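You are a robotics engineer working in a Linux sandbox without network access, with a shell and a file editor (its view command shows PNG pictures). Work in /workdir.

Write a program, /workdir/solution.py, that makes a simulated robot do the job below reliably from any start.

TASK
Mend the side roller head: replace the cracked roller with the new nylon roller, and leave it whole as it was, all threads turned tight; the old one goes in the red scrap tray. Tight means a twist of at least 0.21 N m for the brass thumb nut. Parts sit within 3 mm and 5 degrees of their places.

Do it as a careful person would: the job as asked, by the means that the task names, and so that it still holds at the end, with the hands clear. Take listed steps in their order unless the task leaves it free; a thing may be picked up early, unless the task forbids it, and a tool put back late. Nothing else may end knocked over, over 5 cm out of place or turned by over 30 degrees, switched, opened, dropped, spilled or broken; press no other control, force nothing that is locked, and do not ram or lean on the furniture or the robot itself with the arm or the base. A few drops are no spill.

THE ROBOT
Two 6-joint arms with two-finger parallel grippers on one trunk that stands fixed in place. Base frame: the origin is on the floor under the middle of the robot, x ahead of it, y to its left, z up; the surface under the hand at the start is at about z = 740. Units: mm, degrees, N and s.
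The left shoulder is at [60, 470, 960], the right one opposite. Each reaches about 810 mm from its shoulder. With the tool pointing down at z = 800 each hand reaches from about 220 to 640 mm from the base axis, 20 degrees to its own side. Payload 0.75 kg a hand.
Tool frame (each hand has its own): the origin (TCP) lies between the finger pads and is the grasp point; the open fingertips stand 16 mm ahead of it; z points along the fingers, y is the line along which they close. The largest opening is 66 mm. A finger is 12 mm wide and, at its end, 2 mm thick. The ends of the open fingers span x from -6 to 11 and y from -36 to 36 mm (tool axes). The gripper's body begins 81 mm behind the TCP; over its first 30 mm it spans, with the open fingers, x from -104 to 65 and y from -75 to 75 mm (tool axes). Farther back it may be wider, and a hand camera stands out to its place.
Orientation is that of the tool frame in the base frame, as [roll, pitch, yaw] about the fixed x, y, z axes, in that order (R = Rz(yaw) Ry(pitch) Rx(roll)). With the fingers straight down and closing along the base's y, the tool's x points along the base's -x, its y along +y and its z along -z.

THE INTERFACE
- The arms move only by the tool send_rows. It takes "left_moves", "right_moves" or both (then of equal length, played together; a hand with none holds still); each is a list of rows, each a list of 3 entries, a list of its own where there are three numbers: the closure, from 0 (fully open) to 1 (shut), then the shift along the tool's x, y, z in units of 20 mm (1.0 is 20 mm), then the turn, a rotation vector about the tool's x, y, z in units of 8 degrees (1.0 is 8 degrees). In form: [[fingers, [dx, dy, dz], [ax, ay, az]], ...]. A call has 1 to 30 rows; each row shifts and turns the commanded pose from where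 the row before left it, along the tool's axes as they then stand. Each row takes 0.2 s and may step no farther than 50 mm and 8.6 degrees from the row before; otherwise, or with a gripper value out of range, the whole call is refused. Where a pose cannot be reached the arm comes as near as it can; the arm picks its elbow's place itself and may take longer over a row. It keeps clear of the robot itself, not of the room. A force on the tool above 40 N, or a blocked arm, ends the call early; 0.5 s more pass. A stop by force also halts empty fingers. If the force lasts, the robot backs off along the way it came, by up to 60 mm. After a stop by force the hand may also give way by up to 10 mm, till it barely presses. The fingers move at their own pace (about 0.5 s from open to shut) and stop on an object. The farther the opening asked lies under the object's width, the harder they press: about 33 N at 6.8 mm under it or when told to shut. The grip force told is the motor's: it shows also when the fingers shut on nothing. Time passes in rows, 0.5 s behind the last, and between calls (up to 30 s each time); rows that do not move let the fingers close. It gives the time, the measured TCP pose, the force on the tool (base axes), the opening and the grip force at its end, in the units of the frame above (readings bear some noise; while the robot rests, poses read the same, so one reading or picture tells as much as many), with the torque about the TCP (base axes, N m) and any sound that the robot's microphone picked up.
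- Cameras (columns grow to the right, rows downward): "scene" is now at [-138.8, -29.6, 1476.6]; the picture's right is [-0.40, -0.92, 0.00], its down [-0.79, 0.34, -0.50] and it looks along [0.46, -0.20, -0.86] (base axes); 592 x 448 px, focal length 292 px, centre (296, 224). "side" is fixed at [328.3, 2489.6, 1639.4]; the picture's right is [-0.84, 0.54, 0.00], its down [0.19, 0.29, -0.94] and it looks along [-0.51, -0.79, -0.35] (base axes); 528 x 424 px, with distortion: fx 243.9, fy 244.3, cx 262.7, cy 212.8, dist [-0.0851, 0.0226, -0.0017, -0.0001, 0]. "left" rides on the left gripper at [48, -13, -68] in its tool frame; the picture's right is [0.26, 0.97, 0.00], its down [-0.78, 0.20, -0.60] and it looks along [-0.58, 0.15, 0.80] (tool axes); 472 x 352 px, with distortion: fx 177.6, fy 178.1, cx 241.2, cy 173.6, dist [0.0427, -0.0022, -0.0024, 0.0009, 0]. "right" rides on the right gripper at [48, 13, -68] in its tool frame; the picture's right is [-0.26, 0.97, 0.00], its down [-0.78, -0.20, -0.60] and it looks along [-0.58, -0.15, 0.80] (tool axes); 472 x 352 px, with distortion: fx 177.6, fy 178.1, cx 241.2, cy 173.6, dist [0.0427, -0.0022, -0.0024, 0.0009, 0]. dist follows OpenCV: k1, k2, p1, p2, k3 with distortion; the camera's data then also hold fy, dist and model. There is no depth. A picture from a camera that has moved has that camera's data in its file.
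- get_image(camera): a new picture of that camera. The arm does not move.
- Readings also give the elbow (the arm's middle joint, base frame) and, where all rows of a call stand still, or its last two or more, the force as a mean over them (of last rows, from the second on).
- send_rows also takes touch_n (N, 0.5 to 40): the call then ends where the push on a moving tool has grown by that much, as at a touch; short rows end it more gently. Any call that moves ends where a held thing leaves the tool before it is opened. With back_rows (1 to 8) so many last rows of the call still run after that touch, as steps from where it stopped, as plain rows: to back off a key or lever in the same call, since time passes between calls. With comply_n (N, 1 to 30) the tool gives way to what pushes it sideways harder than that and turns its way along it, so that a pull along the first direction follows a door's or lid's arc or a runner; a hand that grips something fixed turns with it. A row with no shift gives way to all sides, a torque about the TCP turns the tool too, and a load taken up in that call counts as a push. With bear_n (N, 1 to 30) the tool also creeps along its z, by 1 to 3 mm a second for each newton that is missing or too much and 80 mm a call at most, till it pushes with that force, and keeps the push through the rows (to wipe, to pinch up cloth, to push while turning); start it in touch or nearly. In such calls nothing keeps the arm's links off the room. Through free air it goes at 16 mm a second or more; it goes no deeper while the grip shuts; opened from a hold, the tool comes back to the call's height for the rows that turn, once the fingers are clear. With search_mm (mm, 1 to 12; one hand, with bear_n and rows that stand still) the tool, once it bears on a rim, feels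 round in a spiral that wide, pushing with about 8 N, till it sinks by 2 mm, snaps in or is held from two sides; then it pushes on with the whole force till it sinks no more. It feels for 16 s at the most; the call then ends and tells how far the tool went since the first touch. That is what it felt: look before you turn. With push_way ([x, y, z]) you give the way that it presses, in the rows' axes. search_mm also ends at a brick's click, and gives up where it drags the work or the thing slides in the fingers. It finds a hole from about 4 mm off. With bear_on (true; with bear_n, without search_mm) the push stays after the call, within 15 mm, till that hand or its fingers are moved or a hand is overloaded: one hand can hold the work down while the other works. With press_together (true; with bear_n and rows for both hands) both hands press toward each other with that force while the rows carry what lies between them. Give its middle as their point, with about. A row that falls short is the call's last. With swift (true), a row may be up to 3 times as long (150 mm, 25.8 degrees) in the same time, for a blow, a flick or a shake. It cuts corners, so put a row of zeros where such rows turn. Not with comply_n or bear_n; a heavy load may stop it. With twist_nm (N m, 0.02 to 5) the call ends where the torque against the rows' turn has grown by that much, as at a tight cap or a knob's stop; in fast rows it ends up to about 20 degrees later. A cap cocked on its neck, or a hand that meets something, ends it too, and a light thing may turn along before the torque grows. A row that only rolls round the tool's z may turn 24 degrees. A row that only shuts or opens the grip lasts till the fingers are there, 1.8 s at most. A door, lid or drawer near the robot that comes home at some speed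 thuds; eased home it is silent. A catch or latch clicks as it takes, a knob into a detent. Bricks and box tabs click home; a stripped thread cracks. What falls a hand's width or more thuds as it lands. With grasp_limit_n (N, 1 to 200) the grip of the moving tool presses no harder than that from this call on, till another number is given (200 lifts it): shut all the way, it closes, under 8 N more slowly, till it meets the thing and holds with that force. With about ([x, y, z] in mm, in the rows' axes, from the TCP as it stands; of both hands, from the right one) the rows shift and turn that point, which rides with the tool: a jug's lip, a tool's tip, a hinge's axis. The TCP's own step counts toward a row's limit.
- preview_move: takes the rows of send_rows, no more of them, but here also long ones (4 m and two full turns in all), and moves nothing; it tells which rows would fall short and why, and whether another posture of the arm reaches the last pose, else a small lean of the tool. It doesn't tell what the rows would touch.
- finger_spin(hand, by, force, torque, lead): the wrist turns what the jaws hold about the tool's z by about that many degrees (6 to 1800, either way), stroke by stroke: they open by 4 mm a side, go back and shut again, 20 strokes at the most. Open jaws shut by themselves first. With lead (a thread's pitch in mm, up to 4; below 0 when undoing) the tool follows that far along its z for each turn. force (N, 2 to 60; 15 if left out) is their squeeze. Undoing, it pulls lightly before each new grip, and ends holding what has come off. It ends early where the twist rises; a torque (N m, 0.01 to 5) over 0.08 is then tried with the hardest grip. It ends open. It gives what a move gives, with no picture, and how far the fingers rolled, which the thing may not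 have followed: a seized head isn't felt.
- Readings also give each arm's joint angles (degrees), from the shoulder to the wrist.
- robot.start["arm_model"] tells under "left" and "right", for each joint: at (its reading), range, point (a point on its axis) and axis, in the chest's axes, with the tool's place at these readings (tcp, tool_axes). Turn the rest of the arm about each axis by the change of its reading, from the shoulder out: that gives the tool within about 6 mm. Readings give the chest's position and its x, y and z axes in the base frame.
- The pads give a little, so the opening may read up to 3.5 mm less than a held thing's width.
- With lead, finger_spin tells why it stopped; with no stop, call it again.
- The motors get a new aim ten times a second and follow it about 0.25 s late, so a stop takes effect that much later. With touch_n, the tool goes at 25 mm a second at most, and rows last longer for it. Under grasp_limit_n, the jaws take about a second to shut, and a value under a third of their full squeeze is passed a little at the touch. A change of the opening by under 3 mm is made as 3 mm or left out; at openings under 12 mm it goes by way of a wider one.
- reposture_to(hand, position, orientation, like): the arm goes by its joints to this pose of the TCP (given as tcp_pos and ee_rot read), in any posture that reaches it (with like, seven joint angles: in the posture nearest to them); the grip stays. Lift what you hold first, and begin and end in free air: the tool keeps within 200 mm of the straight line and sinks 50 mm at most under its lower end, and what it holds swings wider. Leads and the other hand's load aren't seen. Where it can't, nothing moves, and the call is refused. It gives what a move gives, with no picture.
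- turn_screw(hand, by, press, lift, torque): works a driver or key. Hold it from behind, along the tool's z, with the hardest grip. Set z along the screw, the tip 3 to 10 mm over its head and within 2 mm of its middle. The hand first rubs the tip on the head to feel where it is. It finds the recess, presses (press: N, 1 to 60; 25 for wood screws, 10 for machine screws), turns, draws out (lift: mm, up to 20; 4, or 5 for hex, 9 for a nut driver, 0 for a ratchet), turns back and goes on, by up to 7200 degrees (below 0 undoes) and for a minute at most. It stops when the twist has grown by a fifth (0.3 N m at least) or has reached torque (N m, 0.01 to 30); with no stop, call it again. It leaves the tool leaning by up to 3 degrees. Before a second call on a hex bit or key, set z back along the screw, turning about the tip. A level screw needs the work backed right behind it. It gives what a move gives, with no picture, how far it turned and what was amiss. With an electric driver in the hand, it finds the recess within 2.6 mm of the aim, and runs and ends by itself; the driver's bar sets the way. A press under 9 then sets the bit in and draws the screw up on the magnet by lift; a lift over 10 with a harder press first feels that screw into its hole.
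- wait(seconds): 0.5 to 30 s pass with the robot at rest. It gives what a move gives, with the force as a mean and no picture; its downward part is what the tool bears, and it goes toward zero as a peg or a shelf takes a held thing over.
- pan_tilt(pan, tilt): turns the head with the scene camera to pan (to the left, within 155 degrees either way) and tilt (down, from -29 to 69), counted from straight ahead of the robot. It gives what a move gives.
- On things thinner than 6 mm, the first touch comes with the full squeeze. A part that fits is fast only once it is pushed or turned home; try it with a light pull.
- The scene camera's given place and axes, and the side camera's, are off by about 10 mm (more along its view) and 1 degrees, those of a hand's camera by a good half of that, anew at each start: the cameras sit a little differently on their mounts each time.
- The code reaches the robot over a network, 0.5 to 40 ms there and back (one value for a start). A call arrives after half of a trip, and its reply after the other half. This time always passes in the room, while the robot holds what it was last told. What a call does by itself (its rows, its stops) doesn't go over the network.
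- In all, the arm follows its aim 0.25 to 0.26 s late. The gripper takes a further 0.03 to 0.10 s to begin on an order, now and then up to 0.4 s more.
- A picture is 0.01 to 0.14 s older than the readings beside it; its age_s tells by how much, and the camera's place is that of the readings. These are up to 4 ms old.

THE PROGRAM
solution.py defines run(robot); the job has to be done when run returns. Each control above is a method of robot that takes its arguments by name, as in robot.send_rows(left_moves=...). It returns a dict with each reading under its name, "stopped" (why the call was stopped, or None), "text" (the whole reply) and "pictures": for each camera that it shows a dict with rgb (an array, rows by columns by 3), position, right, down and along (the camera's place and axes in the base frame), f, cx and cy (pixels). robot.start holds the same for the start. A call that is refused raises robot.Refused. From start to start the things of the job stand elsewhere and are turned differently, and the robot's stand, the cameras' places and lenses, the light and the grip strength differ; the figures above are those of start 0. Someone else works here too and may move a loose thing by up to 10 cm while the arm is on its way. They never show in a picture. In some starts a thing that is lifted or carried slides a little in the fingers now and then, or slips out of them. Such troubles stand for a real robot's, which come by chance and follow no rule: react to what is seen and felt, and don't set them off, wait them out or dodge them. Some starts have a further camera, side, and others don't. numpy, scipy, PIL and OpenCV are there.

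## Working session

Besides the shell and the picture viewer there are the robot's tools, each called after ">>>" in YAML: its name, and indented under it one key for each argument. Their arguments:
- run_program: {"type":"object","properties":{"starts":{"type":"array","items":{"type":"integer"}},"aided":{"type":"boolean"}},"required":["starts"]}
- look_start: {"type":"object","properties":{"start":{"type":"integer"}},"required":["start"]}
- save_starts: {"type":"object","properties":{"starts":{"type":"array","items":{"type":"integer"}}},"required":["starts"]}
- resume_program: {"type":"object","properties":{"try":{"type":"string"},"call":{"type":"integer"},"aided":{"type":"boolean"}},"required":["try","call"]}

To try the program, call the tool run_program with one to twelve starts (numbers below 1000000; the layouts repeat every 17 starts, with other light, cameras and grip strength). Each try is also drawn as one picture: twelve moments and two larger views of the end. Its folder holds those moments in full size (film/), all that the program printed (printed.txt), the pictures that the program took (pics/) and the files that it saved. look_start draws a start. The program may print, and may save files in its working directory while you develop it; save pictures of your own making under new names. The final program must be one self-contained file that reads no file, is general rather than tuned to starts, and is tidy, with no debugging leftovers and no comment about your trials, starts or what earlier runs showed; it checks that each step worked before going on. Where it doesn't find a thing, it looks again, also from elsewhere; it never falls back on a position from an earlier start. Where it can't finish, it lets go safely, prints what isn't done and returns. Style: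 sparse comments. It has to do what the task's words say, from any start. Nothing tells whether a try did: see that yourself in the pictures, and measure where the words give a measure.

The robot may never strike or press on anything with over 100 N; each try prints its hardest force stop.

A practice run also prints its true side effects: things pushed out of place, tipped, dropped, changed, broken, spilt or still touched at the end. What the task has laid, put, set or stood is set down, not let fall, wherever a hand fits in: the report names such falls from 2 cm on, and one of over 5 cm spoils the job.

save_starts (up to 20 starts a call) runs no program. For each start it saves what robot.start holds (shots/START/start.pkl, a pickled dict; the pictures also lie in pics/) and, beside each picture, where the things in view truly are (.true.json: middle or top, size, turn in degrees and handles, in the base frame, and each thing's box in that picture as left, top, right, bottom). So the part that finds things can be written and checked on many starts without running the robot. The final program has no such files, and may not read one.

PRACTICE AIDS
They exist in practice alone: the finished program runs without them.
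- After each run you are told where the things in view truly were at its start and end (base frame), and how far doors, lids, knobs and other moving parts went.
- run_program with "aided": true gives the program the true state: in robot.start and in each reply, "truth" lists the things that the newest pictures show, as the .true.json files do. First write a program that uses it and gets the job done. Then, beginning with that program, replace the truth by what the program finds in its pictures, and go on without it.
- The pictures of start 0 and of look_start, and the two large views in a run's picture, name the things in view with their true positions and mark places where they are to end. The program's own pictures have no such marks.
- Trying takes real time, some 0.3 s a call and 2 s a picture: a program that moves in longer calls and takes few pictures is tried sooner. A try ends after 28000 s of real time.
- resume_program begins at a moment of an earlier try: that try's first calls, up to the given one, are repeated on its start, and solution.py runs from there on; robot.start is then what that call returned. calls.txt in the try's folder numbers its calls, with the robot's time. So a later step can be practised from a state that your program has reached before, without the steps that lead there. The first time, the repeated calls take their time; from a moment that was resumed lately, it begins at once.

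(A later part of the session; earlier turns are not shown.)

>>> run_program:
  starts: [150,151,152,153,154,155,156,157,158,159,160,161]

```text
start 150: the program ran to its end; ended at 1497 s after 572 calls; force stops 0; side effects: none; picture: runs/073_start150/film.png
truly, at the start (base frame, mm): nylon roller middle [450.0, 15.0, 784.0], turned -90.0 degrees; steel roller middle [450.0, 15.0, 818.0], turned -90.0 degrees; nylon roller middle [333.0, 153.0, 760.0], turned -20.0 degrees; steel roller middle [450.0, -70.0, 818.0], turned -90.0 degrees; nylon roller middle [450.0, -155.0, 784.0], turned -90.0 degrees; steel roller middle [450.0, -155.0, 818.0], turned -90.0 degrees; tie bar middle [450.0, -70.0, 839.0], turned -90.0 degrees; brass thumb nut middle [450.0, 15.0, 853.0], turned -90.0 degrees; brass thumb nut middle [450.0, -155.0, 853.0], turned -90.0 degrees; cracked roller middle [450.0, -70.0, 784.0], turned -90.0 degrees; former scrap top [465.0, -345.0, 744.0], turned -90.0 degrees; red scrap tray middle [465.0, -345.0, 755.0], turned -90.0 degrees; hose spigot middle [433.0, 336.0, 765.0], turned -90.0 degrees; black thumb nut middle [510.0, 336.0, 756.0], turned 90.0 degrees; roller leaflet middle [724.0, -206.0, 873.0], turned -105.0 degrees; drain plug middle [443.0, 408.0, 765.0], turned -90.0 degrees
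truly, at the end (base frame, mm): nylon roller middle [450.0, 15.0, 784.0], turned -90.0 degrees; steel roller middle [450.0, 15.0, 818.0], turned -90.0 degrees; nylon roller middle [450.0, -70.0, 784.0], turned -69.0 degrees; steel roller middle [450.0, -70.0, 818.0], turned -59.0 degrees; nylon roller middle [450.0, -155.0, 784.0], turned -90.0 degrees; steel roller middle [450.0, -155.0, 818.0], turned -90.0 degrees; tie bar middle [451.0, -70.0, 839.0], turned -90.0 degrees; brass thumb nut middle [450.0, 15.0, 853.0], turned 148.0 degrees; brass thumb nut middle [450.0, -155.0, 853.0], turned 138.0 degrees; cracked roller middle [467.0, -346.0, 764.0], turned -118.0 degrees; former scrap top [465.0, -345.0, 744.0], turned -90.0 degrees; red scrap tray middle [465.0, -345.0, 755.0], turned -90.0 degrees
Trying again because a part has slipped in the left hand.
Trying again because the left thumb nut is not to be seen.
Trying again because the left thumb nut is not to be seen.
Trying again because the left thumb nut lies where no hand can take it.
Trying again because a part has slipped in the right hand.
The roller is replaced and the head is whole again.

start 151: the program ran to its end; ended at 753 s after 413 calls; force stops 0; side effects: none; picture: runs/073_start151/film.png
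truly, at the start (base frame, mm): nylon roller middle [450.0, 15.0, 784.0], turned -90.0 degrees; steel roller middle [450.0, 15.0, 818.0], turned -90.0 degrees; nylon roller middle [466.0, 149.0, 760.0], turned 89.0 degrees; steel roller middle [450.0, -70.0, 818.0], turned -90.0 degrees; nylon roller middle [450.0, -155.0, 784.0], turned -90.0 degrees; steel roller middle [450.0, -155.0, 818.0], turned -90.0 degrees; tie bar middle [450.0, -70.0, 839.0], turned -90.0 degrees; brass thumb nut middle [450.0, 15.0, 853.0], turned -90.0 degrees; brass thumb nut middle [450.0, -155.0, 853.0], turned -90.0 degrees; cracked roller middle [450.0, -70.0, 784.0], turned -90.0 degrees; former scrap top [465.0, -345.0, 744.0], turned -90.0 degrees; red scrap tray middle [465.0, -345.0, 755.0], turned -90.0 degrees; hose spigot middle [433.0, 336.0, 765.0], turned -90.0 degrees
truly, at the end (base frame, mm): nylon roller middle [450.0, 15.0, 784.0], turned -90.0 degrees; steel roller middle [450.0, 15.0, 818.0], turned -90.0 degrees; nylon roller middle [450.0, -70.0, 784.0], turned 50.0 degrees; steel roller middle [450.0, -70.0, 818.0], turned -64.0 degrees; nylon roller middle [450.0, -155.0, 784.0], turned -90.0 degrees; steel roller middle [450.0, -155.0, 818.0], turned -90.0 degrees; tie bar middle [451.0, -69.0, 839.0], turned -90.0 degrees; brass thumb nut middle [450.0, 15.0, 853.0], turned 146.0 degrees; brass thumb nut middle [450.0, -155.0, 853.0], turned -146.0 degrees; cracked roller middle [465.0, -344.0, 764.0], turned -119.0 degrees; former scrap top [465.0, -345.0, 744.0], turned -90.0 degrees; hose spigot middle [433.0, 336.0, 765.0], turned -90.0 degrees; drain plug middle [443.0, 408.0, 765.0], turned -90.0 degrees; red scrap tray middle [465.0, -345.0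, 755.0], turned -90.0 degrees
The roller is replaced and the head is whole again.

start 152: the program ran to its end; ended at 972 s after 478 calls; force stops 0; side effects: none; picture: runs/073_start152/film.png
truly, at the start (base frame, mm): nylon roller middle [500.0, 15.0, 784.0], turned -90.0 degrees; steel roller middle [500.0, 15.0, 818.0], turned -90.0 degrees; nylon roller middle [541.0, 160.0, 760.0], turned 70.0 degrees; nylon roller middle [500.0, -155.0, 784.0], turned -90.0 degrees; steel roller middle [500.0, -155.0, 818.0], turned -90.0 degrees; tie bar middle [500.0, -70.0, 839.0], turned -90.0 degrees; brass thumb nut middle [500.0, 15.0, 853.0], turned -90.0 degrees; brass thumb nut middle [500.0, -155.0, 853.0], turned -90.0 degrees; cracked roller middle [500.0, -70.0, 784.0], turned -90.0 degrees; former scrap top [515.0, -345.0, 744.0], turned -90.0 degrees; red scrap tray middle [515.0, -345.0, 755.0], turned -90.0 degrees
truly, at the end (base frame, mm): nylon roller middle [500.0, 15.0, 784.0], turned -90.0 degrees; steel roller middle [500.0, 15.0, 818.0], turned -90.0 degrees; nylon roller middle [500.0, -70.0, 784.0], turned 29.0 degrees; steel roller middle [500.0, -70.0, 818.0], turned -92.0 degrees; nylon roller middle [500.0, -155.0, 784.0], turned -90.0 degrees; steel roller middle [500.0, -155.0, 818.0], turned -90.0 degrees; tie bar middle [501.0, -69.0, 839.0], turned -90.0 degrees; brass thumb nut middle [500.0, 15.0, 853.0], turned 6.0 degrees; brass thumb nut middle [500.0, -155.0, 853.0], turned -146.0 degrees; cracked roller middle [519.0, -345.0, 764.0], turned -118.0 degrees; former scrap top [515.0, -345.0, 744.0], turned -90.0 degrees; hose spigot middle [483.0, 336.0, 765.0], turned -90.0 degrees; red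 scrap tray middle [515.0, -345.0, 755.0], turned -90.0 degrees; black thumb nut middle [560.0, 336.0, 756.0], turned 90.0 degrees; float ball middle [623.0, 408.0, 769.0], turned 90.0 degrees
The roller is replaced and the head is whole again.

start 153: the program ran to its end; ended at 1045 s after 209 calls; force stops 0; side effects: none; picture: runs/073_start153/film.png
truly, at the start (base frame, mm): nylon roller middle [450.0, 65.0, 784.0], turned -90.0 degrees; steel roller middle [450.0, 65.0, 818.0], turned -90.0 degrees; nylon roller middle [344.0, 52.0, 760.0], turned 110.0 degrees; nylon roller middle [450.0, -105.0, 784.0], turned -90.0 degrees; steel roller middle [450.0, -105.0, 818.0], turned -90.0 degrees; tie bar middle [450.0, -20.0, 839.0], turned -90.0 degrees; brass thumb nut middle [450.0, 65.0, 853.0], turned -90.0 degrees; brass thumb nut middle [450.0, -105.0, 853.0], turned -90.0 degrees; cracked roller middle [450.0, -20.0, 784.0], turned -90.0 degrees; former scrap top [465.0, -295.0, 744.0], turned -90.0 degrees; hose spigot middle [433.0, 386.0, 765.0], turned -90.0 degrees; red scrap tray middle [465.0, -295.0, 755.0], turned -90.0 degrees
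truly, at the end (base frame, mm): nylon roller middle [450.0, 65.0, 784.0], turned -90.0 degrees; steel roller middle [450.0, 65.0, 818.0], turned -90.0 degrees; nylon roller middle [336.0, 116.0, 760.0], turned 110.0 degrees; steel roller middle [450.0, -20.0, 818.0], turned -90.0 degrees; nylon roller middle [450.0, -105.0, 784.0], turned -90.0 degrees; steel roller middle [450.0, -105.0, 818.0], turned -90.0 degrees; tie bar middle [450.0, -20.0, 839.0], turned -90.0 degrees; brass thumb nut middle [411.0, 85.0, 766.0], turned 58.0 degrees; brass thumb nut middle [450.0, -105.0, 853.0], turned -90.0 degrees; cracked roller middle [450.0, -20.0, 784.0], turned -90.0 degrees; former scrap top [465.0, -295.0, 744.0], turned -90.0 degrees; red scrap tray middle [465.0, -295.0, 755.0], turned -90.0 degrees; float ball middle [573.0, 458.0, 769.0], turned 90.0 degrees
Trying again because a part has slipped in the left hand.
Trying again because a part has slipped in the left hand.
Trying again because the left thumb nut is not to be seen.
Trying again because the left thumb nut is not to be seen.
Trying again because the left thumb nut is not to be seen.
Stopped because the left thumb nut lies where no hand can take it. Not done: take off the left thumb nut; take off the right thumb nut; take off the tie bar; take off the steel roller; put the cracked roller in the scrap tray; fit the new roller; refit the steel roller; refit the tie bar; refit and tighten the right thumb nut; refit and tighten the left thumb nut.

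start 154: the program ran to its end; ended at 757 s after 412 calls; force stops 0; side effects: none; picture: runs/073_start154/film.png
truly, at the start (base frame, mm): nylon roller middle [450.0, 15.0, 784.0], turned -90.0 degrees; steel roller middle [450.0, 15.0, 818.0], turned -90.0 degrees; nylon roller middle [576.0, 161.0, 760.0], turned 5.0 degrees; steel roller middle [450.0, -70.0, 818.0], turned -90.0 degrees; nylon roller middle [450.0, -155.0, 784.0], turned -90.0 degrees; steel roller middle [450.0, -155.0, 818.0], turned -90.0 degrees; tie bar middle [450.0, -70.0, 839.0], turned -90.0 degrees; brass thumb nut middle [450.0, 15.0, 853.0], turned -90.0 degrees; brass thumb nut middle [450.0, -155.0, 853.0], turned -90.0 degrees; cracked roller middle [450.0, -70.0, 784.0], turned -90.0 degrees; former scrap top [465.0, -345.0, 744.0], turned -90.0 degrees; red scrap tray middle [465.0, -345.0, 755.0], turned -90.0 degrees
truly, at the end (base frame, mm): nylon roller middle [450.0, 15.0, 784.0], turned -90.0 degrees; steel roller middle [450.0, 15.0, 818.0], turned -90.0 degrees; nylon roller middle [450.0, -70.0, 784.0], turned -96.0 degrees; steel roller middle [450.0, -70.0, 818.0], turned -63.0 degrees; nylon roller middle [450.0, -155.0, 784.0], turned -90.0 degrees; steel roller middle [450.0, -155.0, 818.0], turned -90.0 degrees; tie bar middle [451.0, -69.0, 839.0], turned -90.0 degrees; brass thumb nut middle [450.0, 15.0, 853.0], turned -170.0 degrees; brass thumb nut middle [450.0, -155.0, 853.0], turned 137.0 degrees; cracked roller middle [469.0, -345.0, 764.0], turned -119.0 degrees; former scrap top [465.0, -345.0, 744.0], turned -90.0 degrees; hose spigot middle [433.0, 336.0, 765.0], turned -90.0 degrees; drain plug middle [443.0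, 408.0, 765.0], turned -90.0 degrees; red scrap tray middle [465.0, -345.0, 755.0], turned -90.0 degrees; black thumb nut middle [510.0, 336.0, 756.0], turned 90.0 degrees; black thumb nut middle [510.0, 408.0, 756.0], turned 90.0 degrees
Trying again because a part has slipped in the left hand.
The roller is replaced and the head is whole again.

start 155: the program ran to its end; ended at 1026 s after 503 calls; force stops 0; side effects: none; picture: runs/073_start155/film.png
truly, at the start (base frame, mm): nylon roller middle [500.0, -35.0, 784.0], turned -90.0 degrees; steel roller middle [500.0, -35.0, 818.0], turned -90.0 degrees; nylon roller middle [403.0, 45.0, 760.0], turned -115.0 degrees; steel roller middle [500.0, -120.0, 818.0], turned -90.0 degrees; nylon roller middle [500.0, -205.0, 784.0], turned -90.0 degrees; steel roller middle [500.0, -205.0, 818.0], turned -90.0 degrees; tie bar middle [500.0, -120.0, 839.0], turned -90.0 degrees; brass thumb nut middle [500.0, -35.0, 853.0], turned -90.0 degrees; brass thumb nut middle [500.0, -205.0, 853.0], turned -90.0 degrees; cracked roller middle [500.0, -120.0, 784.0], turned -90.0 degrees; former scrap top [515.0, -395.0, 744.0], turned -90.0 degrees; red scrap tray middle [515.0, -395.0, 755.0], turned -90.0 degrees; hose spigot middle [483.0, 286.0, 765.0], turned -90.0 degrees; roller leaflet middle [722.0, -66.0, 873.0], turned -94.0 degrees; vent cap middle [623.0, 286.0, 757.0], turned 90.0 degrees
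truly, at the end (base frame, mm): nylon roller middle [500.0, -35.0, 784.0], turned -90.0 degrees; steel roller middle [500.0, -35.0, 818.0], turned -90.0 degrees; nylon roller middle [500.0, -120.0, 784.0], turned -132.0 degrees; steel roller middle [500.0, -120.0, 818.0], turned -96.0 degrees; nylon roller middle [500.0, -205.0, 784.0], turned -90.0 degrees; steel roller middle [500.0, -205.0, 818.0], turned -90.0 degrees; tie bar middle [501.0, -119.0, 839.0], turned -90.0 degrees; brass thumb nut middle [500.0, -35.0, 853.0], turned 145.0 degrees; brass thumb nut middle [500.0, -205.0, 853.0], turned 166.0 degrees; cracked roller middle [517.0, -395.0, 764.0], turned -125.0 degrees; former scrap top [515.0, -395.0, 744.0], turned -90.0 degrees; hose spigot middle [483.0, 286.0, 765.0], turned -90.0 degrees; red scrap tray middle [515.0, -395.0, 755.0], turned -90.0 degrees; float ball middle [623.0, 358.0, 769.0], turned 90.0 degrees
Trying again because a part has slipped in the right hand.
The roller is replaced and the head is whole again.

start 156: the program ran to its end; ended at 694 s after 393 calls; force stops 0; side effects: none; picture: runs/073_start156/film.png
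truly, at the start (base frame, mm): nylon roller middle [450.0, 15.0, 784.0], turned -90.0 degrees; steel roller middle [450.0, 15.0, 818.0], turned -90.0 degrees; nylon roller middle [286.0, 33.0, 760.0], turned 145.0 degrees; steel roller middle [450.0, -70.0, 818.0], turned -90.0 degrees; nylon roller middle [450.0, -155.0, 784.0], turned -90.0 degrees; steel roller middle [450.0, -155.0, 818.0], turned -90.0 degrees; tie bar middle [450.0, -70.0, 839.0], turned -90.0 degrees; brass thumb nut middle [450.0, 15.0, 853.0], turned -90.0 degrees; brass thumb nut middle [450.0, -155.0, 853.0], turned -90.0 degrees; cracked roller middle [450.0, -70.0, 784.0], turned -90.0 degrees; former scrap top [465.0, -345.0, 744.0], turned -90.0 degrees; red scrap tray middle [465.0, -345.0, 755.0], turned -90.0 degrees
truly, at the end (base frame, mm): nylon roller middle [450.0, 15.0, 784.0], turned -90.0 degrees; steel roller middle [450.0, 15.0, 818.0], turned -90.0 degrees; nylon roller middle [450.0, -70.0, 784.0], turned 124.0 degrees; steel roller middle [450.0, -70.0, 818.0], turned -89.0 degrees; nylon roller middle [450.0, -155.0, 784.0], turned -90.0 degrees; steel roller middle [450.0, -155.0, 818.0], turned -90.0 degrees; tie bar middle [450.0, -70.0, 839.0], turned -90.0 degrees; brass thumb nut middle [450.0, 15.0, 853.0], turned 165.0 degrees; brass thumb nut middle [450.0, -155.0, 853.0], turned -159.0 degrees; cracked roller middle [470.0, -344.0, 764.0], turned -118.0 degrees; former scrap top [465.0, -345.0, 744.0], turned -90.0 degrees; red scrap tray middle [465.0, -345.0, 755.0], turned -90.0 degrees; black thumb nut middle [510.0, 336.0, 756.0], turned 90.0 degrees; black thumb nut middle [510.0, 408.0, 756.0], turned 90.0 degrees
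The roller is replaced and the head is whole again.

start 157: the program ran to its end; ended at 692 s after 388 calls; force stops 0; side effects: none; picture: runs/073_start157/film.png
truly, at the start (base frame, mm): nylon roller middle [450.0, 65.0, 784.0], turned -90.0 degrees; steel roller middle [450.0, 65.0, 818.0], turned -90.0 degrees; nylon roller middle [471.0, 290.0, 760.0], turned 99.0 degrees; steel roller middle [450.0, -20.0, 818.0], turned -90.0 degrees; nylon roller middle [450.0, -105.0, 784.0], turned -90.0 degrees; steel roller middle [450.0, -105.0, 818.0], turned -90.0 degrees; tie bar middle [450.0, -20.0, 839.0], turned -90.0 degrees; brass thumb nut middle [450.0, 65.0, 853.0], turned -90.0 degrees; brass thumb nut middle [450.0, -105.0, 853.0], turned -90.0 degrees; cracked roller middle [450.0, -20.0, 784.0], turned -90.0 degrees; former scrap top [465.0, -295.0, 744.0], turned -90.0 degrees; red scrap tray middle [465.0, -295.0, 755.0], turned -90.0 degrees; hose spigot middle [433.0, 386.0, 765.0], turned -90.0 degrees; roller leaflet middle [730.0, -153.0, 873.0], turned -84.0 degrees
truly, at the end (base frame, mm): nylon roller middle [450.0, 65.0, 784.0], turned -90.0 degrees; steel roller middle [450.0, 65.0, 818.0], turned -90.0 degrees; nylon roller middle [450.0, -20.0, 784.0], turned 46.0 degrees; steel roller middle [450.0, -20.0, 818.0], turned -115.0 degrees; nylon roller middle [450.0, -105.0, 784.0], turned -90.0 degrees; steel roller middle [450.0, -105.0, 818.0], turned -90.0 degrees; tie bar middle [450.0, -20.0, 839.0], turned -90.0 degrees; brass thumb nut middle [450.0, 65.0, 853.0], turned 132.0 degrees; brass thumb nut middle [450.0, -105.0, 853.0], turned 136.0 degrees; cracked roller middle [469.0, -294.0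, 764.0], turned -114.0 degrees; former scrap top [465.0, -295.0, 744.0], turned -90.0 degrees; hose spigot middle [433.0, 386.0, 765.0], turned -90.0 degrees; red scrap tray middle [465.0, -295.0, 755.0], turned -90.0 degrees; float ball middle [573.0, 458.0, 769.0], turned 90.0 degrees
The roller is replaced and the head is whole again.

start 158: the program ran to its end; ended at 686 s after 395 calls; force stops 0; side effects: none; picture: runs/073_start158/film.png
truly, at the start (base frame, mm): nylon roller middle [450.0, -85.0, 784.0], turned -90.0 degrees; steel roller middle [450.0, -85.0, 818.0], turned -90.0 degrees; nylon roller middle [338.0, 68.0, 760.0], turned -166.0 degrees; nylon roller middle [450.0, -255.0, 784.0], turned -90.0 degrees; steel roller middle [450.0, -255.0, 818.0], turned -90.0 degrees; tie bar middle [450.0, -170.0, 839.0], turned -90.0 degrees; brass thumb nut middle [450.0, -85.0, 853.0], turned -90.0 degrees; brass thumb nut middle [450.0, -255.0, 853.0], turned -90.0 degrees; cracked roller middle [450.0, -170.0, 784.0], turned -90.0 degrees; former scrap top [465.0, -445.0, 744.0], turned -90.0 degrees; red scrap tray middle [465.0, -445.0, 755.0], turned -90.0 degrees; hose spigot middle [433.0, 236.0, 765.0], turned -90.0 degrees
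truly, at the end (base frame, mm): nylon roller middle [450.0, -85.0, 784.0], turned -90.0 degrees; steel roller middle [450.0, -85.0, 818.0], turned -90.0 degrees; nylon roller middle [450.0, -170.0, 784.0], turned 170.0 degrees; steel roller middle [450.0, -170.0, 818.0], turned -49.0 degrees; nylon roller middle [450.0, -255.0, 784.0], turned -90.0 degrees; steel roller middle [450.0, -255.0, 818.0], turned -90.0 degrees; tie bar middle [450.0, -171.0, 839.0], turned -90.0 degrees; brass thumb nut middle [450.0, -85.0, 853.0], turned -131.0 degrees; brass thumb nut middle [450.0, -255.0, 853.0], turned 158.0 degrees; cracked roller middle [464.0, -446.0, 764.0], turned -130.0 degrees; drain plug middle [443.0, 308.0, 765.0], turned -90.0 degrees; hose spigot middle [433.0, 236.0, 765.0], turned -90.0 degrees; red scrap tray middle [465.0, -445.0, 755.0], turned -90.0 degrees; filter lid middle [590.0, 540.0, 803.0], turned -90.0 degrees
Trying again because a part has slipped in the right hand.
Trying again because a part has slipped in the right hand.
The roller is replaced and the head is whole again.

start 159: the program ran to its end; ended at 734 s after 400 calls; force stops 0; side effects: none; picture: runs/073_start159/film.png
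truly, at the start (base frame, mm): nylon roller middle [450.0, 15.0, 784.0], turned -90.0 degrees; steel roller middle [450.0, 15.0, 818.0], turned -90.0 degrees; nylon roller middle [617.0, 103.0, 760.0], turned 130.0 degrees; steel roller middle [450.0, -70.0, 818.0], turned -90.0 degrees; nylon roller middle [450.0, -155.0, 784.0], turned -90.0 degrees; steel roller middle [450.0, -155.0, 818.0], turned -90.0 degrees; tie bar middle [450.0, -70.0, 839.0], turned -90.0 degrees; brass thumb nut middle [450.0, 15.0, 853.0], turned -90.0 degrees; brass thumb nut middle [450.0, -155.0, 853.0], turned -90.0 degrees; cracked roller middle [450.0, -70.0, 784.0], turned -90.0 degrees; former scrap top [465.0, -345.0, 744.0], turned -90.0 degrees; red scrap tray middle [465.0, -345.0, 755.0], turned -90.0 degrees; hose spigot middle [433.0, 336.0, 765.0], turned -90.0 degrees
truly, at the end (base frame, mm): nylon roller middle [450.0, 15.0, 784.0], turned -90.0 degrees; steel roller middle [450.0, 15.0, 818.0], turned -90.0 degrees; nylon roller middle [450.0, -70.0, 784.0], turned 59.0 degrees; steel roller middle [450.0, -70.0, 818.0], turned -63.0 degrees; nylon roller middle [450.0, -155.0, 784.0], turned -90.0 degrees; steel roller middle [450.0, -155.0, 818.0], turned -90.0 degrees; tie bar middle [451.0, -70.0, 839.0], turned -90.0 degrees; brass thumb nut middle [450.0, 15.0, 853.0], turned 165.0 degrees; brass thumb nut middle [450.0, -155.0, 853.0], turned -174.0 degrees; cracked roller middle [467.0, -345.0, 764.0], turned -118.0 degrees; former scrap top [465.0, -345.0, 744.0], turned -90.0 degrees; hose spigot middle [433.0, 336.0, 765.0], turned -90.0 degrees; red scrap tray middle [465.0, -345.0, 755.0], turned -90.0 degrees; float ball middle [573.0, 408.0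, 769.0], turned 90.0 degrees
The roller is replaced and the head is whole again.

start 160: the program ran to its end; ended at 1053 s after 486 calls; force stops 0; side effects: none; picture: runs/073_start160/film.png
truly, at the start (base frame, mm): nylon roller middle [500.0, 15.0, 784.0], turned -90.0 degrees; steel roller middle [500.0, 15.0, 818.0], turned -90.0 degrees; nylon roller middle [378.0, 53.0, 760.0], turned 25.0 degrees; nylon roller middle [500.0, -155.0, 784.0], turned -90.0 degrees; steel roller middle [500.0, -155.0, 818.0], turned -90.0 degrees; tie bar middle [500.0, -70.0, 839.0], turned -90.0 degrees; brass thumb nut middle [500.0, 15.0, 853.0], turned -90.0 degrees; brass thumb nut middle [500.0, -155.0, 853.0], turned -90.0 degrees; cracked roller middle [500.0, -70.0, 784.0], turned -90.0 degrees; former scrap top [515.0, -345.0, 744.0], turned -90.0 degrees; red scrap tray middle [515.0, -345.0, 755.0], turned -90.0 degrees; hose spigot middle [483.0, 336.0, 765.0], turned -90.0 degrees; drain plug middle [493.0, 408.0, 765.0], turned -90.0 degrees
truly, at the end (base frame, mm): nylon roller middle [500.0, 15.0, 784.0], turned -90.0 degrees; steel roller middle [500.0, 15.0, 818.0], turned -90.0 degrees; nylon roller middle [500.0, -70.0, 784.0], turned 3.0 degrees; steel roller middle [500.0, -70.0, 818.0], turned -93.0 degrees; nylon roller middle [500.0, -155.0, 784.0], turned -90.0 degrees; steel roller middle [500.0, -155.0, 818.0], turned -90.0 degrees; tie bar middle [501.0, -69.0, 839.0], turned -90.0 degrees; brass thumb nut middle [500.0, 15.0, 853.0], turned 60.0 degrees; brass thumb nut middle [500.0, -155.0, 853.0], turned -152.0 degrees; cracked roller middle [515.0, -343.0, 764.0], turned -118.0 degrees; former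 scrap top [515.0, -345.0, 744.0], turned -90.0 degrees; red scrap tray middle [515.0, -345.0, 755.0], turned -90.0 degrees; float ball middle [623.0, 408.0, 769.0], turned 90.0 degrees
The roller is replaced and the head is whole again.

start 161: the program ran to its end; ended at 671 s after 377 calls; force stops 0; side effects: none; picture: runs/073_start161/film.png
truly, at the start (base frame, mm): nylon roller middle [450.0, 65.0, 784.0], turned -90.0 degrees; steel roller middle [450.0, 65.0, 818.0], turned -90.0 degrees; nylon roller middle [304.0, -39.0, 760.0], turned 97.0 degrees; steel roller middle [450.0, -20.0, 818.0], turned -90.0 degrees; nylon roller middle [450.0, -105.0, 784.0], turned -90.0 degrees; steel roller middle [450.0, -105.0, 818.0], turned -90.0 degrees; tie bar middle [450.0, -20.0, 839.0], turned -90.0 degrees; brass thumb nut middle [450.0, 65.0, 853.0], turned -90.0 degrees; brass thumb nut middle [450.0, -105.0, 853.0], turned -90.0 degrees; cracked roller middle [450.0, -20.0, 784.0], turned -90.0 degrees; former scrap top [465.0, -295.0, 744.0], turned -90.0 degrees; hose spigot middle [433.0, 386.0, 765.0], turned -90.0 degrees; red scrap tray middle [465.0, -295.0, 755.0], turned -90.0 degrees; drain plug middle [443.0, 458.0, 765.0], turned -90.0 degrees
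truly, at the end (base frame, mm): nylon roller middle [450.0, 65.0, 784.0], turned -90.0 degrees; steel roller middle [450.0, 65.0, 818.0], turned -90.0 degrees; nylon roller middle [450.0, -20.0, 784.0], turned 88.0 degrees; steel roller middle [450.0, -20.0, 818.0], turned -86.0 degrees; nylon roller middle [450.0, -105.0, 784.0], turned -90.0 degrees; steel roller middle [450.0, -105.0, 818.0], turned -90.0 degrees; tie bar middle [451.0, -19.0, 839.0], turned -90.0 degrees; brass thumb nut middle [450.0, 65.0, 853.0], turned 113.0 degrees; brass thumb nut middle [450.0, -105.0, 853.0], turned 141.0 degrees; cracked roller middle [465.0, -294.0, 764.0], turned -113.0 degrees; former scrap top [465.0, -295.0, 744.0], turned -90.0 degrees; red scrap tray middle [465.0, -295.0, 755.0], turned -90.0 degrees
The roller is replaced and the head is whole again.
```

```bash
cd /workdir && ls runs/073_start153 runs/073_start153/pics | head -120 && cat dev/pz.py && cut -c1-150 runs/073_start153/calls.txt | sed -n 55,215p
```

```text
runs/073_start153:
calls.txt
film
film.png
pics
printed.txt
solution.py

runs/073_start153/pics:
000_left.json
000_left.png
000_right.json
000_right.png
000_scene.json
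000_scene.png
000_side.json
000_side.png
003_left.json
003_left.png
005_left.json
005_left.png
010_right.json
010_right.png
012_right.json
012_right.png
015_right.json
015_right.png
017_right.json
017_right.png
019_right.json
019_right.png
023_left.json
023_left.png
026_left.json
026_left.png
028_left.json
028_left.png
031_left.json
031_left.png
035_right.json
035_right.png
041_left.json
041_left.png
043_left.json
043_left.png
097_left.json
097_left.png
100_left.json
100_left.png
102_left.json
102_left.png
123_left.json
123_left.png
125_left.json
125_left.png
128_left.json
128_left.png
131_left.json
131_left.png
134_left.json
134_left.png
137_left.json
137_left.png
140_left.json
140_left.png
143_left.json
143_left.png
146_right.json
146_right.png
149_right.json
149_right.png
152_right.json
152_right.png
155_right.json
155_right.png
163_left.json
163_left.png
165_left.json
165_left.png
168_left.json
168_left.png
170_left.json
170_left.png
173_left.json
173_left.png
175_left.json
175_left.png
178_left.json
178_left.png
181_right.json
181_right.png
184_right.json
184_right.png
186_right.json
186_right.png
189_right.json
189_right.png
196_left.json
196_left.png
199_left.json
199_left.png
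201_left.json
201_left.png
204_left.json
204_left.png
206_left.json
206_left.png
209_left.json
209_left.png
211_left.json
211_left.png
214_left.json
214_left.png
217_right.json
217_right.png
219_right.json
219_right.png
223_left.json
223_left.png
226_right.json
import sys,glob,cv2,numpy as np
# pz.py cols scale run:call ...
cols=int(sys.argv[1]); sc=float(sys.argv[2]); ims=[]
for a in sys.argv[3:]:
    run,n=a.split(':'); fs=sorted(glob.glob(f'runs/{run}/pics/*.png'),key=lambda f:int(f.split('/')[-1].split('_')[0]))
    f=fs[int(n)] if n.startswith('-') else next(f for f in fs if int(f.split('/')[-1].split('_')[0])>=int(n))
    im=cv2.resize(cv2.imread(f),(int(472*sc),int(352*sc)),interpolation=cv2.INTER_AREA); cv2.putText(im,run[-3:]+' '+f.split('/')[-1][:-4],(4,16),0,.5,(0,255,255),2); ims.append(im)
while len(ims)%cols: ims.append(ims[0]*0)
cv2.imwrite('tmp/sheet.png',np.vstack([np.hstack(ims[i:i+cols]) for i in range(0,len(ims),cols)]))
55 111.8 s send_rows
56 115.5 s send_rows
57 119.2 s send_rows
58 122.9 s send_rows
59 126.7 s send_rows
60 127.6 s send_rows
61 131.3 s send_rows
62 135.0 s send_rows
63 137.3 s send_rows
64 138.5 s send_rows
65 140.6 s send_rows
66 141.5 s send_rows
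67 142.4 s send_rows
68 146.2 s send_rows
69 149.9 s send_rows
70 150.8 s send_rows
71 153.3 s send_rows
72 154.4 s send_rows
73 155.6 s send_rows
74 156.7 s send_rows
75 157.8 s send_rows
76 160.3 s send_rows
77 160.4 s get_image
78 162.6 s send_rows
79 163.8 s send_rows
80 163.8 s get_image
81 165.2 s send_rows
82 165.2 s get_image
83 166.0 s send_rows
84 166.9 s send_rows
85 167.9 s send_rows
86 168.8 s send_rows
87 169.8 s send_rows
88 171.9 s send_rows
89 175.7 s send_rows
90 179.5 s send_rows
91 180.5 s send_rows
92 182.8 s send_rows
93 184.2 s send_rows
94 186.5 s send_rows
95 187.6 s send_rows
96 188.7 s send_rows
97 189.4 s send_rows
98 190.6 s send_rows
99 192.7 s send_rows
100 192.7 s get_image
101 196.3 s send_rows
102 196.4 s get_image
103 217.3 s send_rows
104 217.3 s get_image
105 239.3 s send_rows
106 239.3 s get_image
107 261.0 s send_rows
108 261.0 s get_image
109 283.7 s send_rows
110 283.7 s get_image
111 309.1 s send_rows
112 309.1 s get_image
113 329.2 s send_rows
114 329.3 s get_image
115 334.2 s send_rows
116 336.8 s send_rows
117 336.8 s get_image
118 359.7 s send_rows
119 359.8 s get_image
120 383.5 s send_rows
121 383.5 s get_image
122 409.1 s send_rows
123 409.1 s get_image
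124 429.6 s send_rows
125 430.5 s send_rows
126 431.2 s send_rows
127 432.1 s send_rows
128 434.9 s send_rows
129 438.8 s send_rows
130 438.8 s get_image
131 442.3 s send_rows
132 442.4 s get_image
133 460.8 s send_rows
134 460.8 s get_image
135 478.7 s send_rows
136 478.7 s get_image
137 496.5 s send_rows
138 496.5 s get_image
139 515.3 s send_rows
140 515.3 s get_image
141 537.7 s send_rows
142 537.8 s get_image
143 555.0 s send_rows
144 557.5 s send_rows
145 557.5 s get_image
146 577.3 s send_rows
147 577.3 s get_image
148 602.8 s send_rows
149 602.8 s get_image
150 627.9 s send_rows
151 627.9 s get_image
152 648.9 s send_rows
153 649.8 s send_rows
154 650.5 s send_rows
155 651.4 s send_rows
156 654.2 s send_rows
157 658.1 s send_rows
158 658.1 s get_image
159 661.7 s send_rows
160 661.7 s get_image
161 684.2 s send_rows
162 684.2 s get_image
163 706.3 s send_rows
164 706.4 s get_image
165 729.4 s send_rows
166 729.5 s get_image
167 751.5 s send_rows
168 751.6 s get_image
169 774.5 s send_rows
170 774.6 s get_image
171 795.0 s send_rows
172 795.0 s get_image
173 799.9 s send_rows
174 802.4 s send_rows
175 802.4 s get_image
176 824.5 s send_rows
177 824.5 s get_image
178 849.8 s send_rows
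179 854.1 s send_rows
180 854.1 s get_image
181 859.4 s send_rows
182 860.7 s send_rows
183 860.7 s get_image
184 885.7 s send_rows
185 885.7 s get_image
186 907.7 s send_rows
187 908.6 s send_rows
188 909.3 s send_rows
189 910.2 s send_rows
190 913.0 s send_rows
191 916.9 s send_rows
192 916.9 s get_image
193 920.7 s send_rows
194 920.7 s get_image
195 943.9 s send_rows
196 943.9 s get_image
197 967.8 s send_rows
198 967.8 s get_image
199 990.2 s send_rows
200 990.3 s get_image
201 1010.8 s send_rows
202 1010.8 s get_image
203 1034.8 s send_rows
204 1034.9 s get_image
205 1038.0 s send_rows
206 1038.9 s send_rows
207 1040.6 s send_rows
208 1041.6 s send_rows
209 1045.1 s send_rows
```

View /workdir/runs/073_start153/film.png

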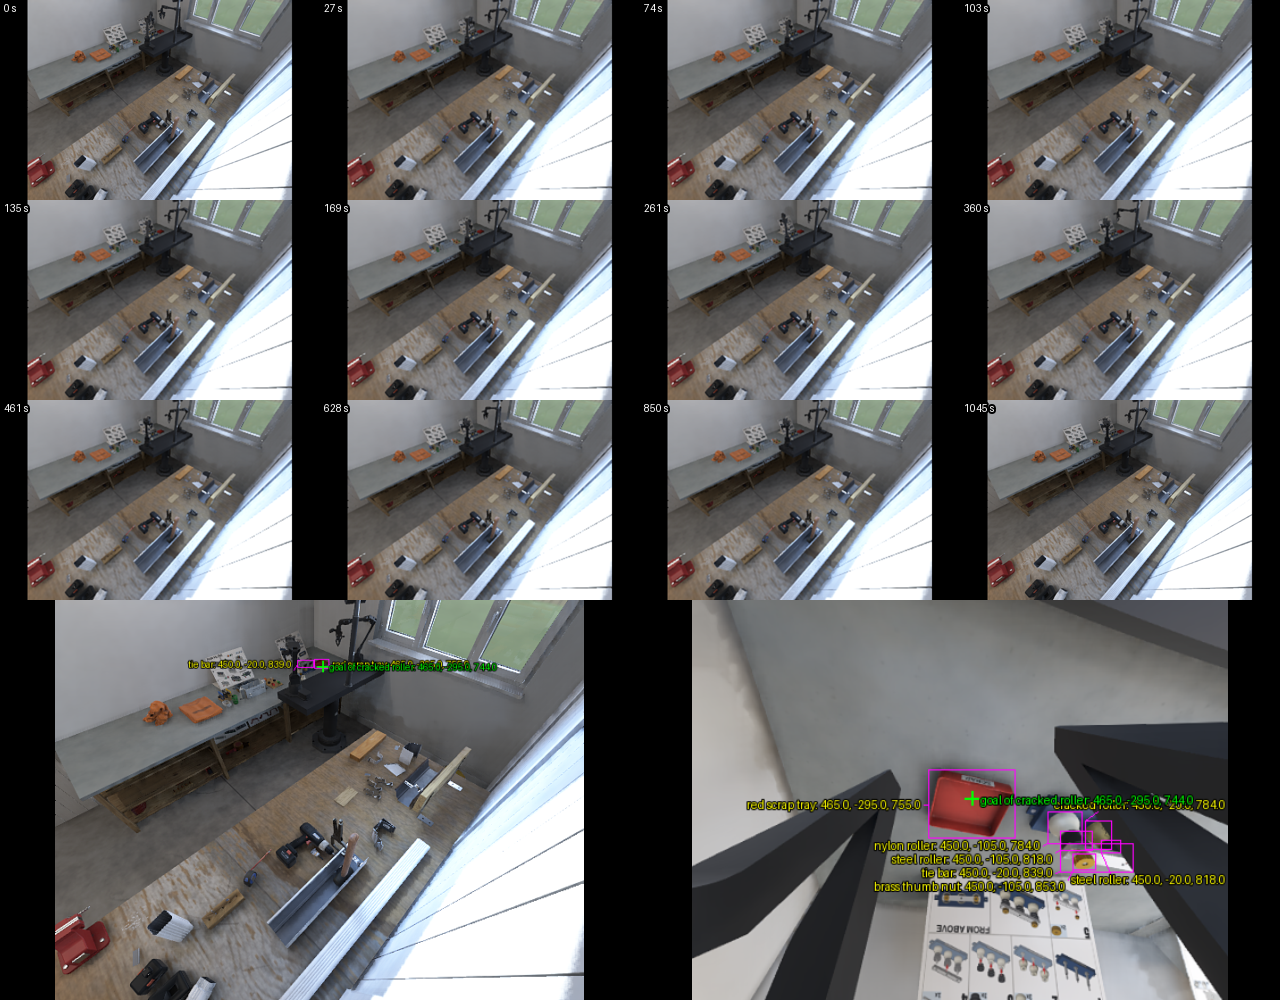

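```bash
cd /workdir && R=073_start153; python dev/pz.py 3 1 $R:97 $R:100 $R:102 $R:123 $R:125 $R:128 $R:-1 $R:-4 $R:-7 && ls runs/$R/pics | grep png | sort -n | tail -22 | tr '\n' ' '
```

```text
186_right.png 189_right.png 196_left.png 199_left.png 201_left.png 204_left.png 206_left.png 209_left.png 211_left.png 214_left.png 217_right.png 219_right.png 223_left.png 226_right.png 228_right.png 236_left.png 238_left.png 240_left.png 243_left.png 245_left.png 247_left.png 250_left.png 
```

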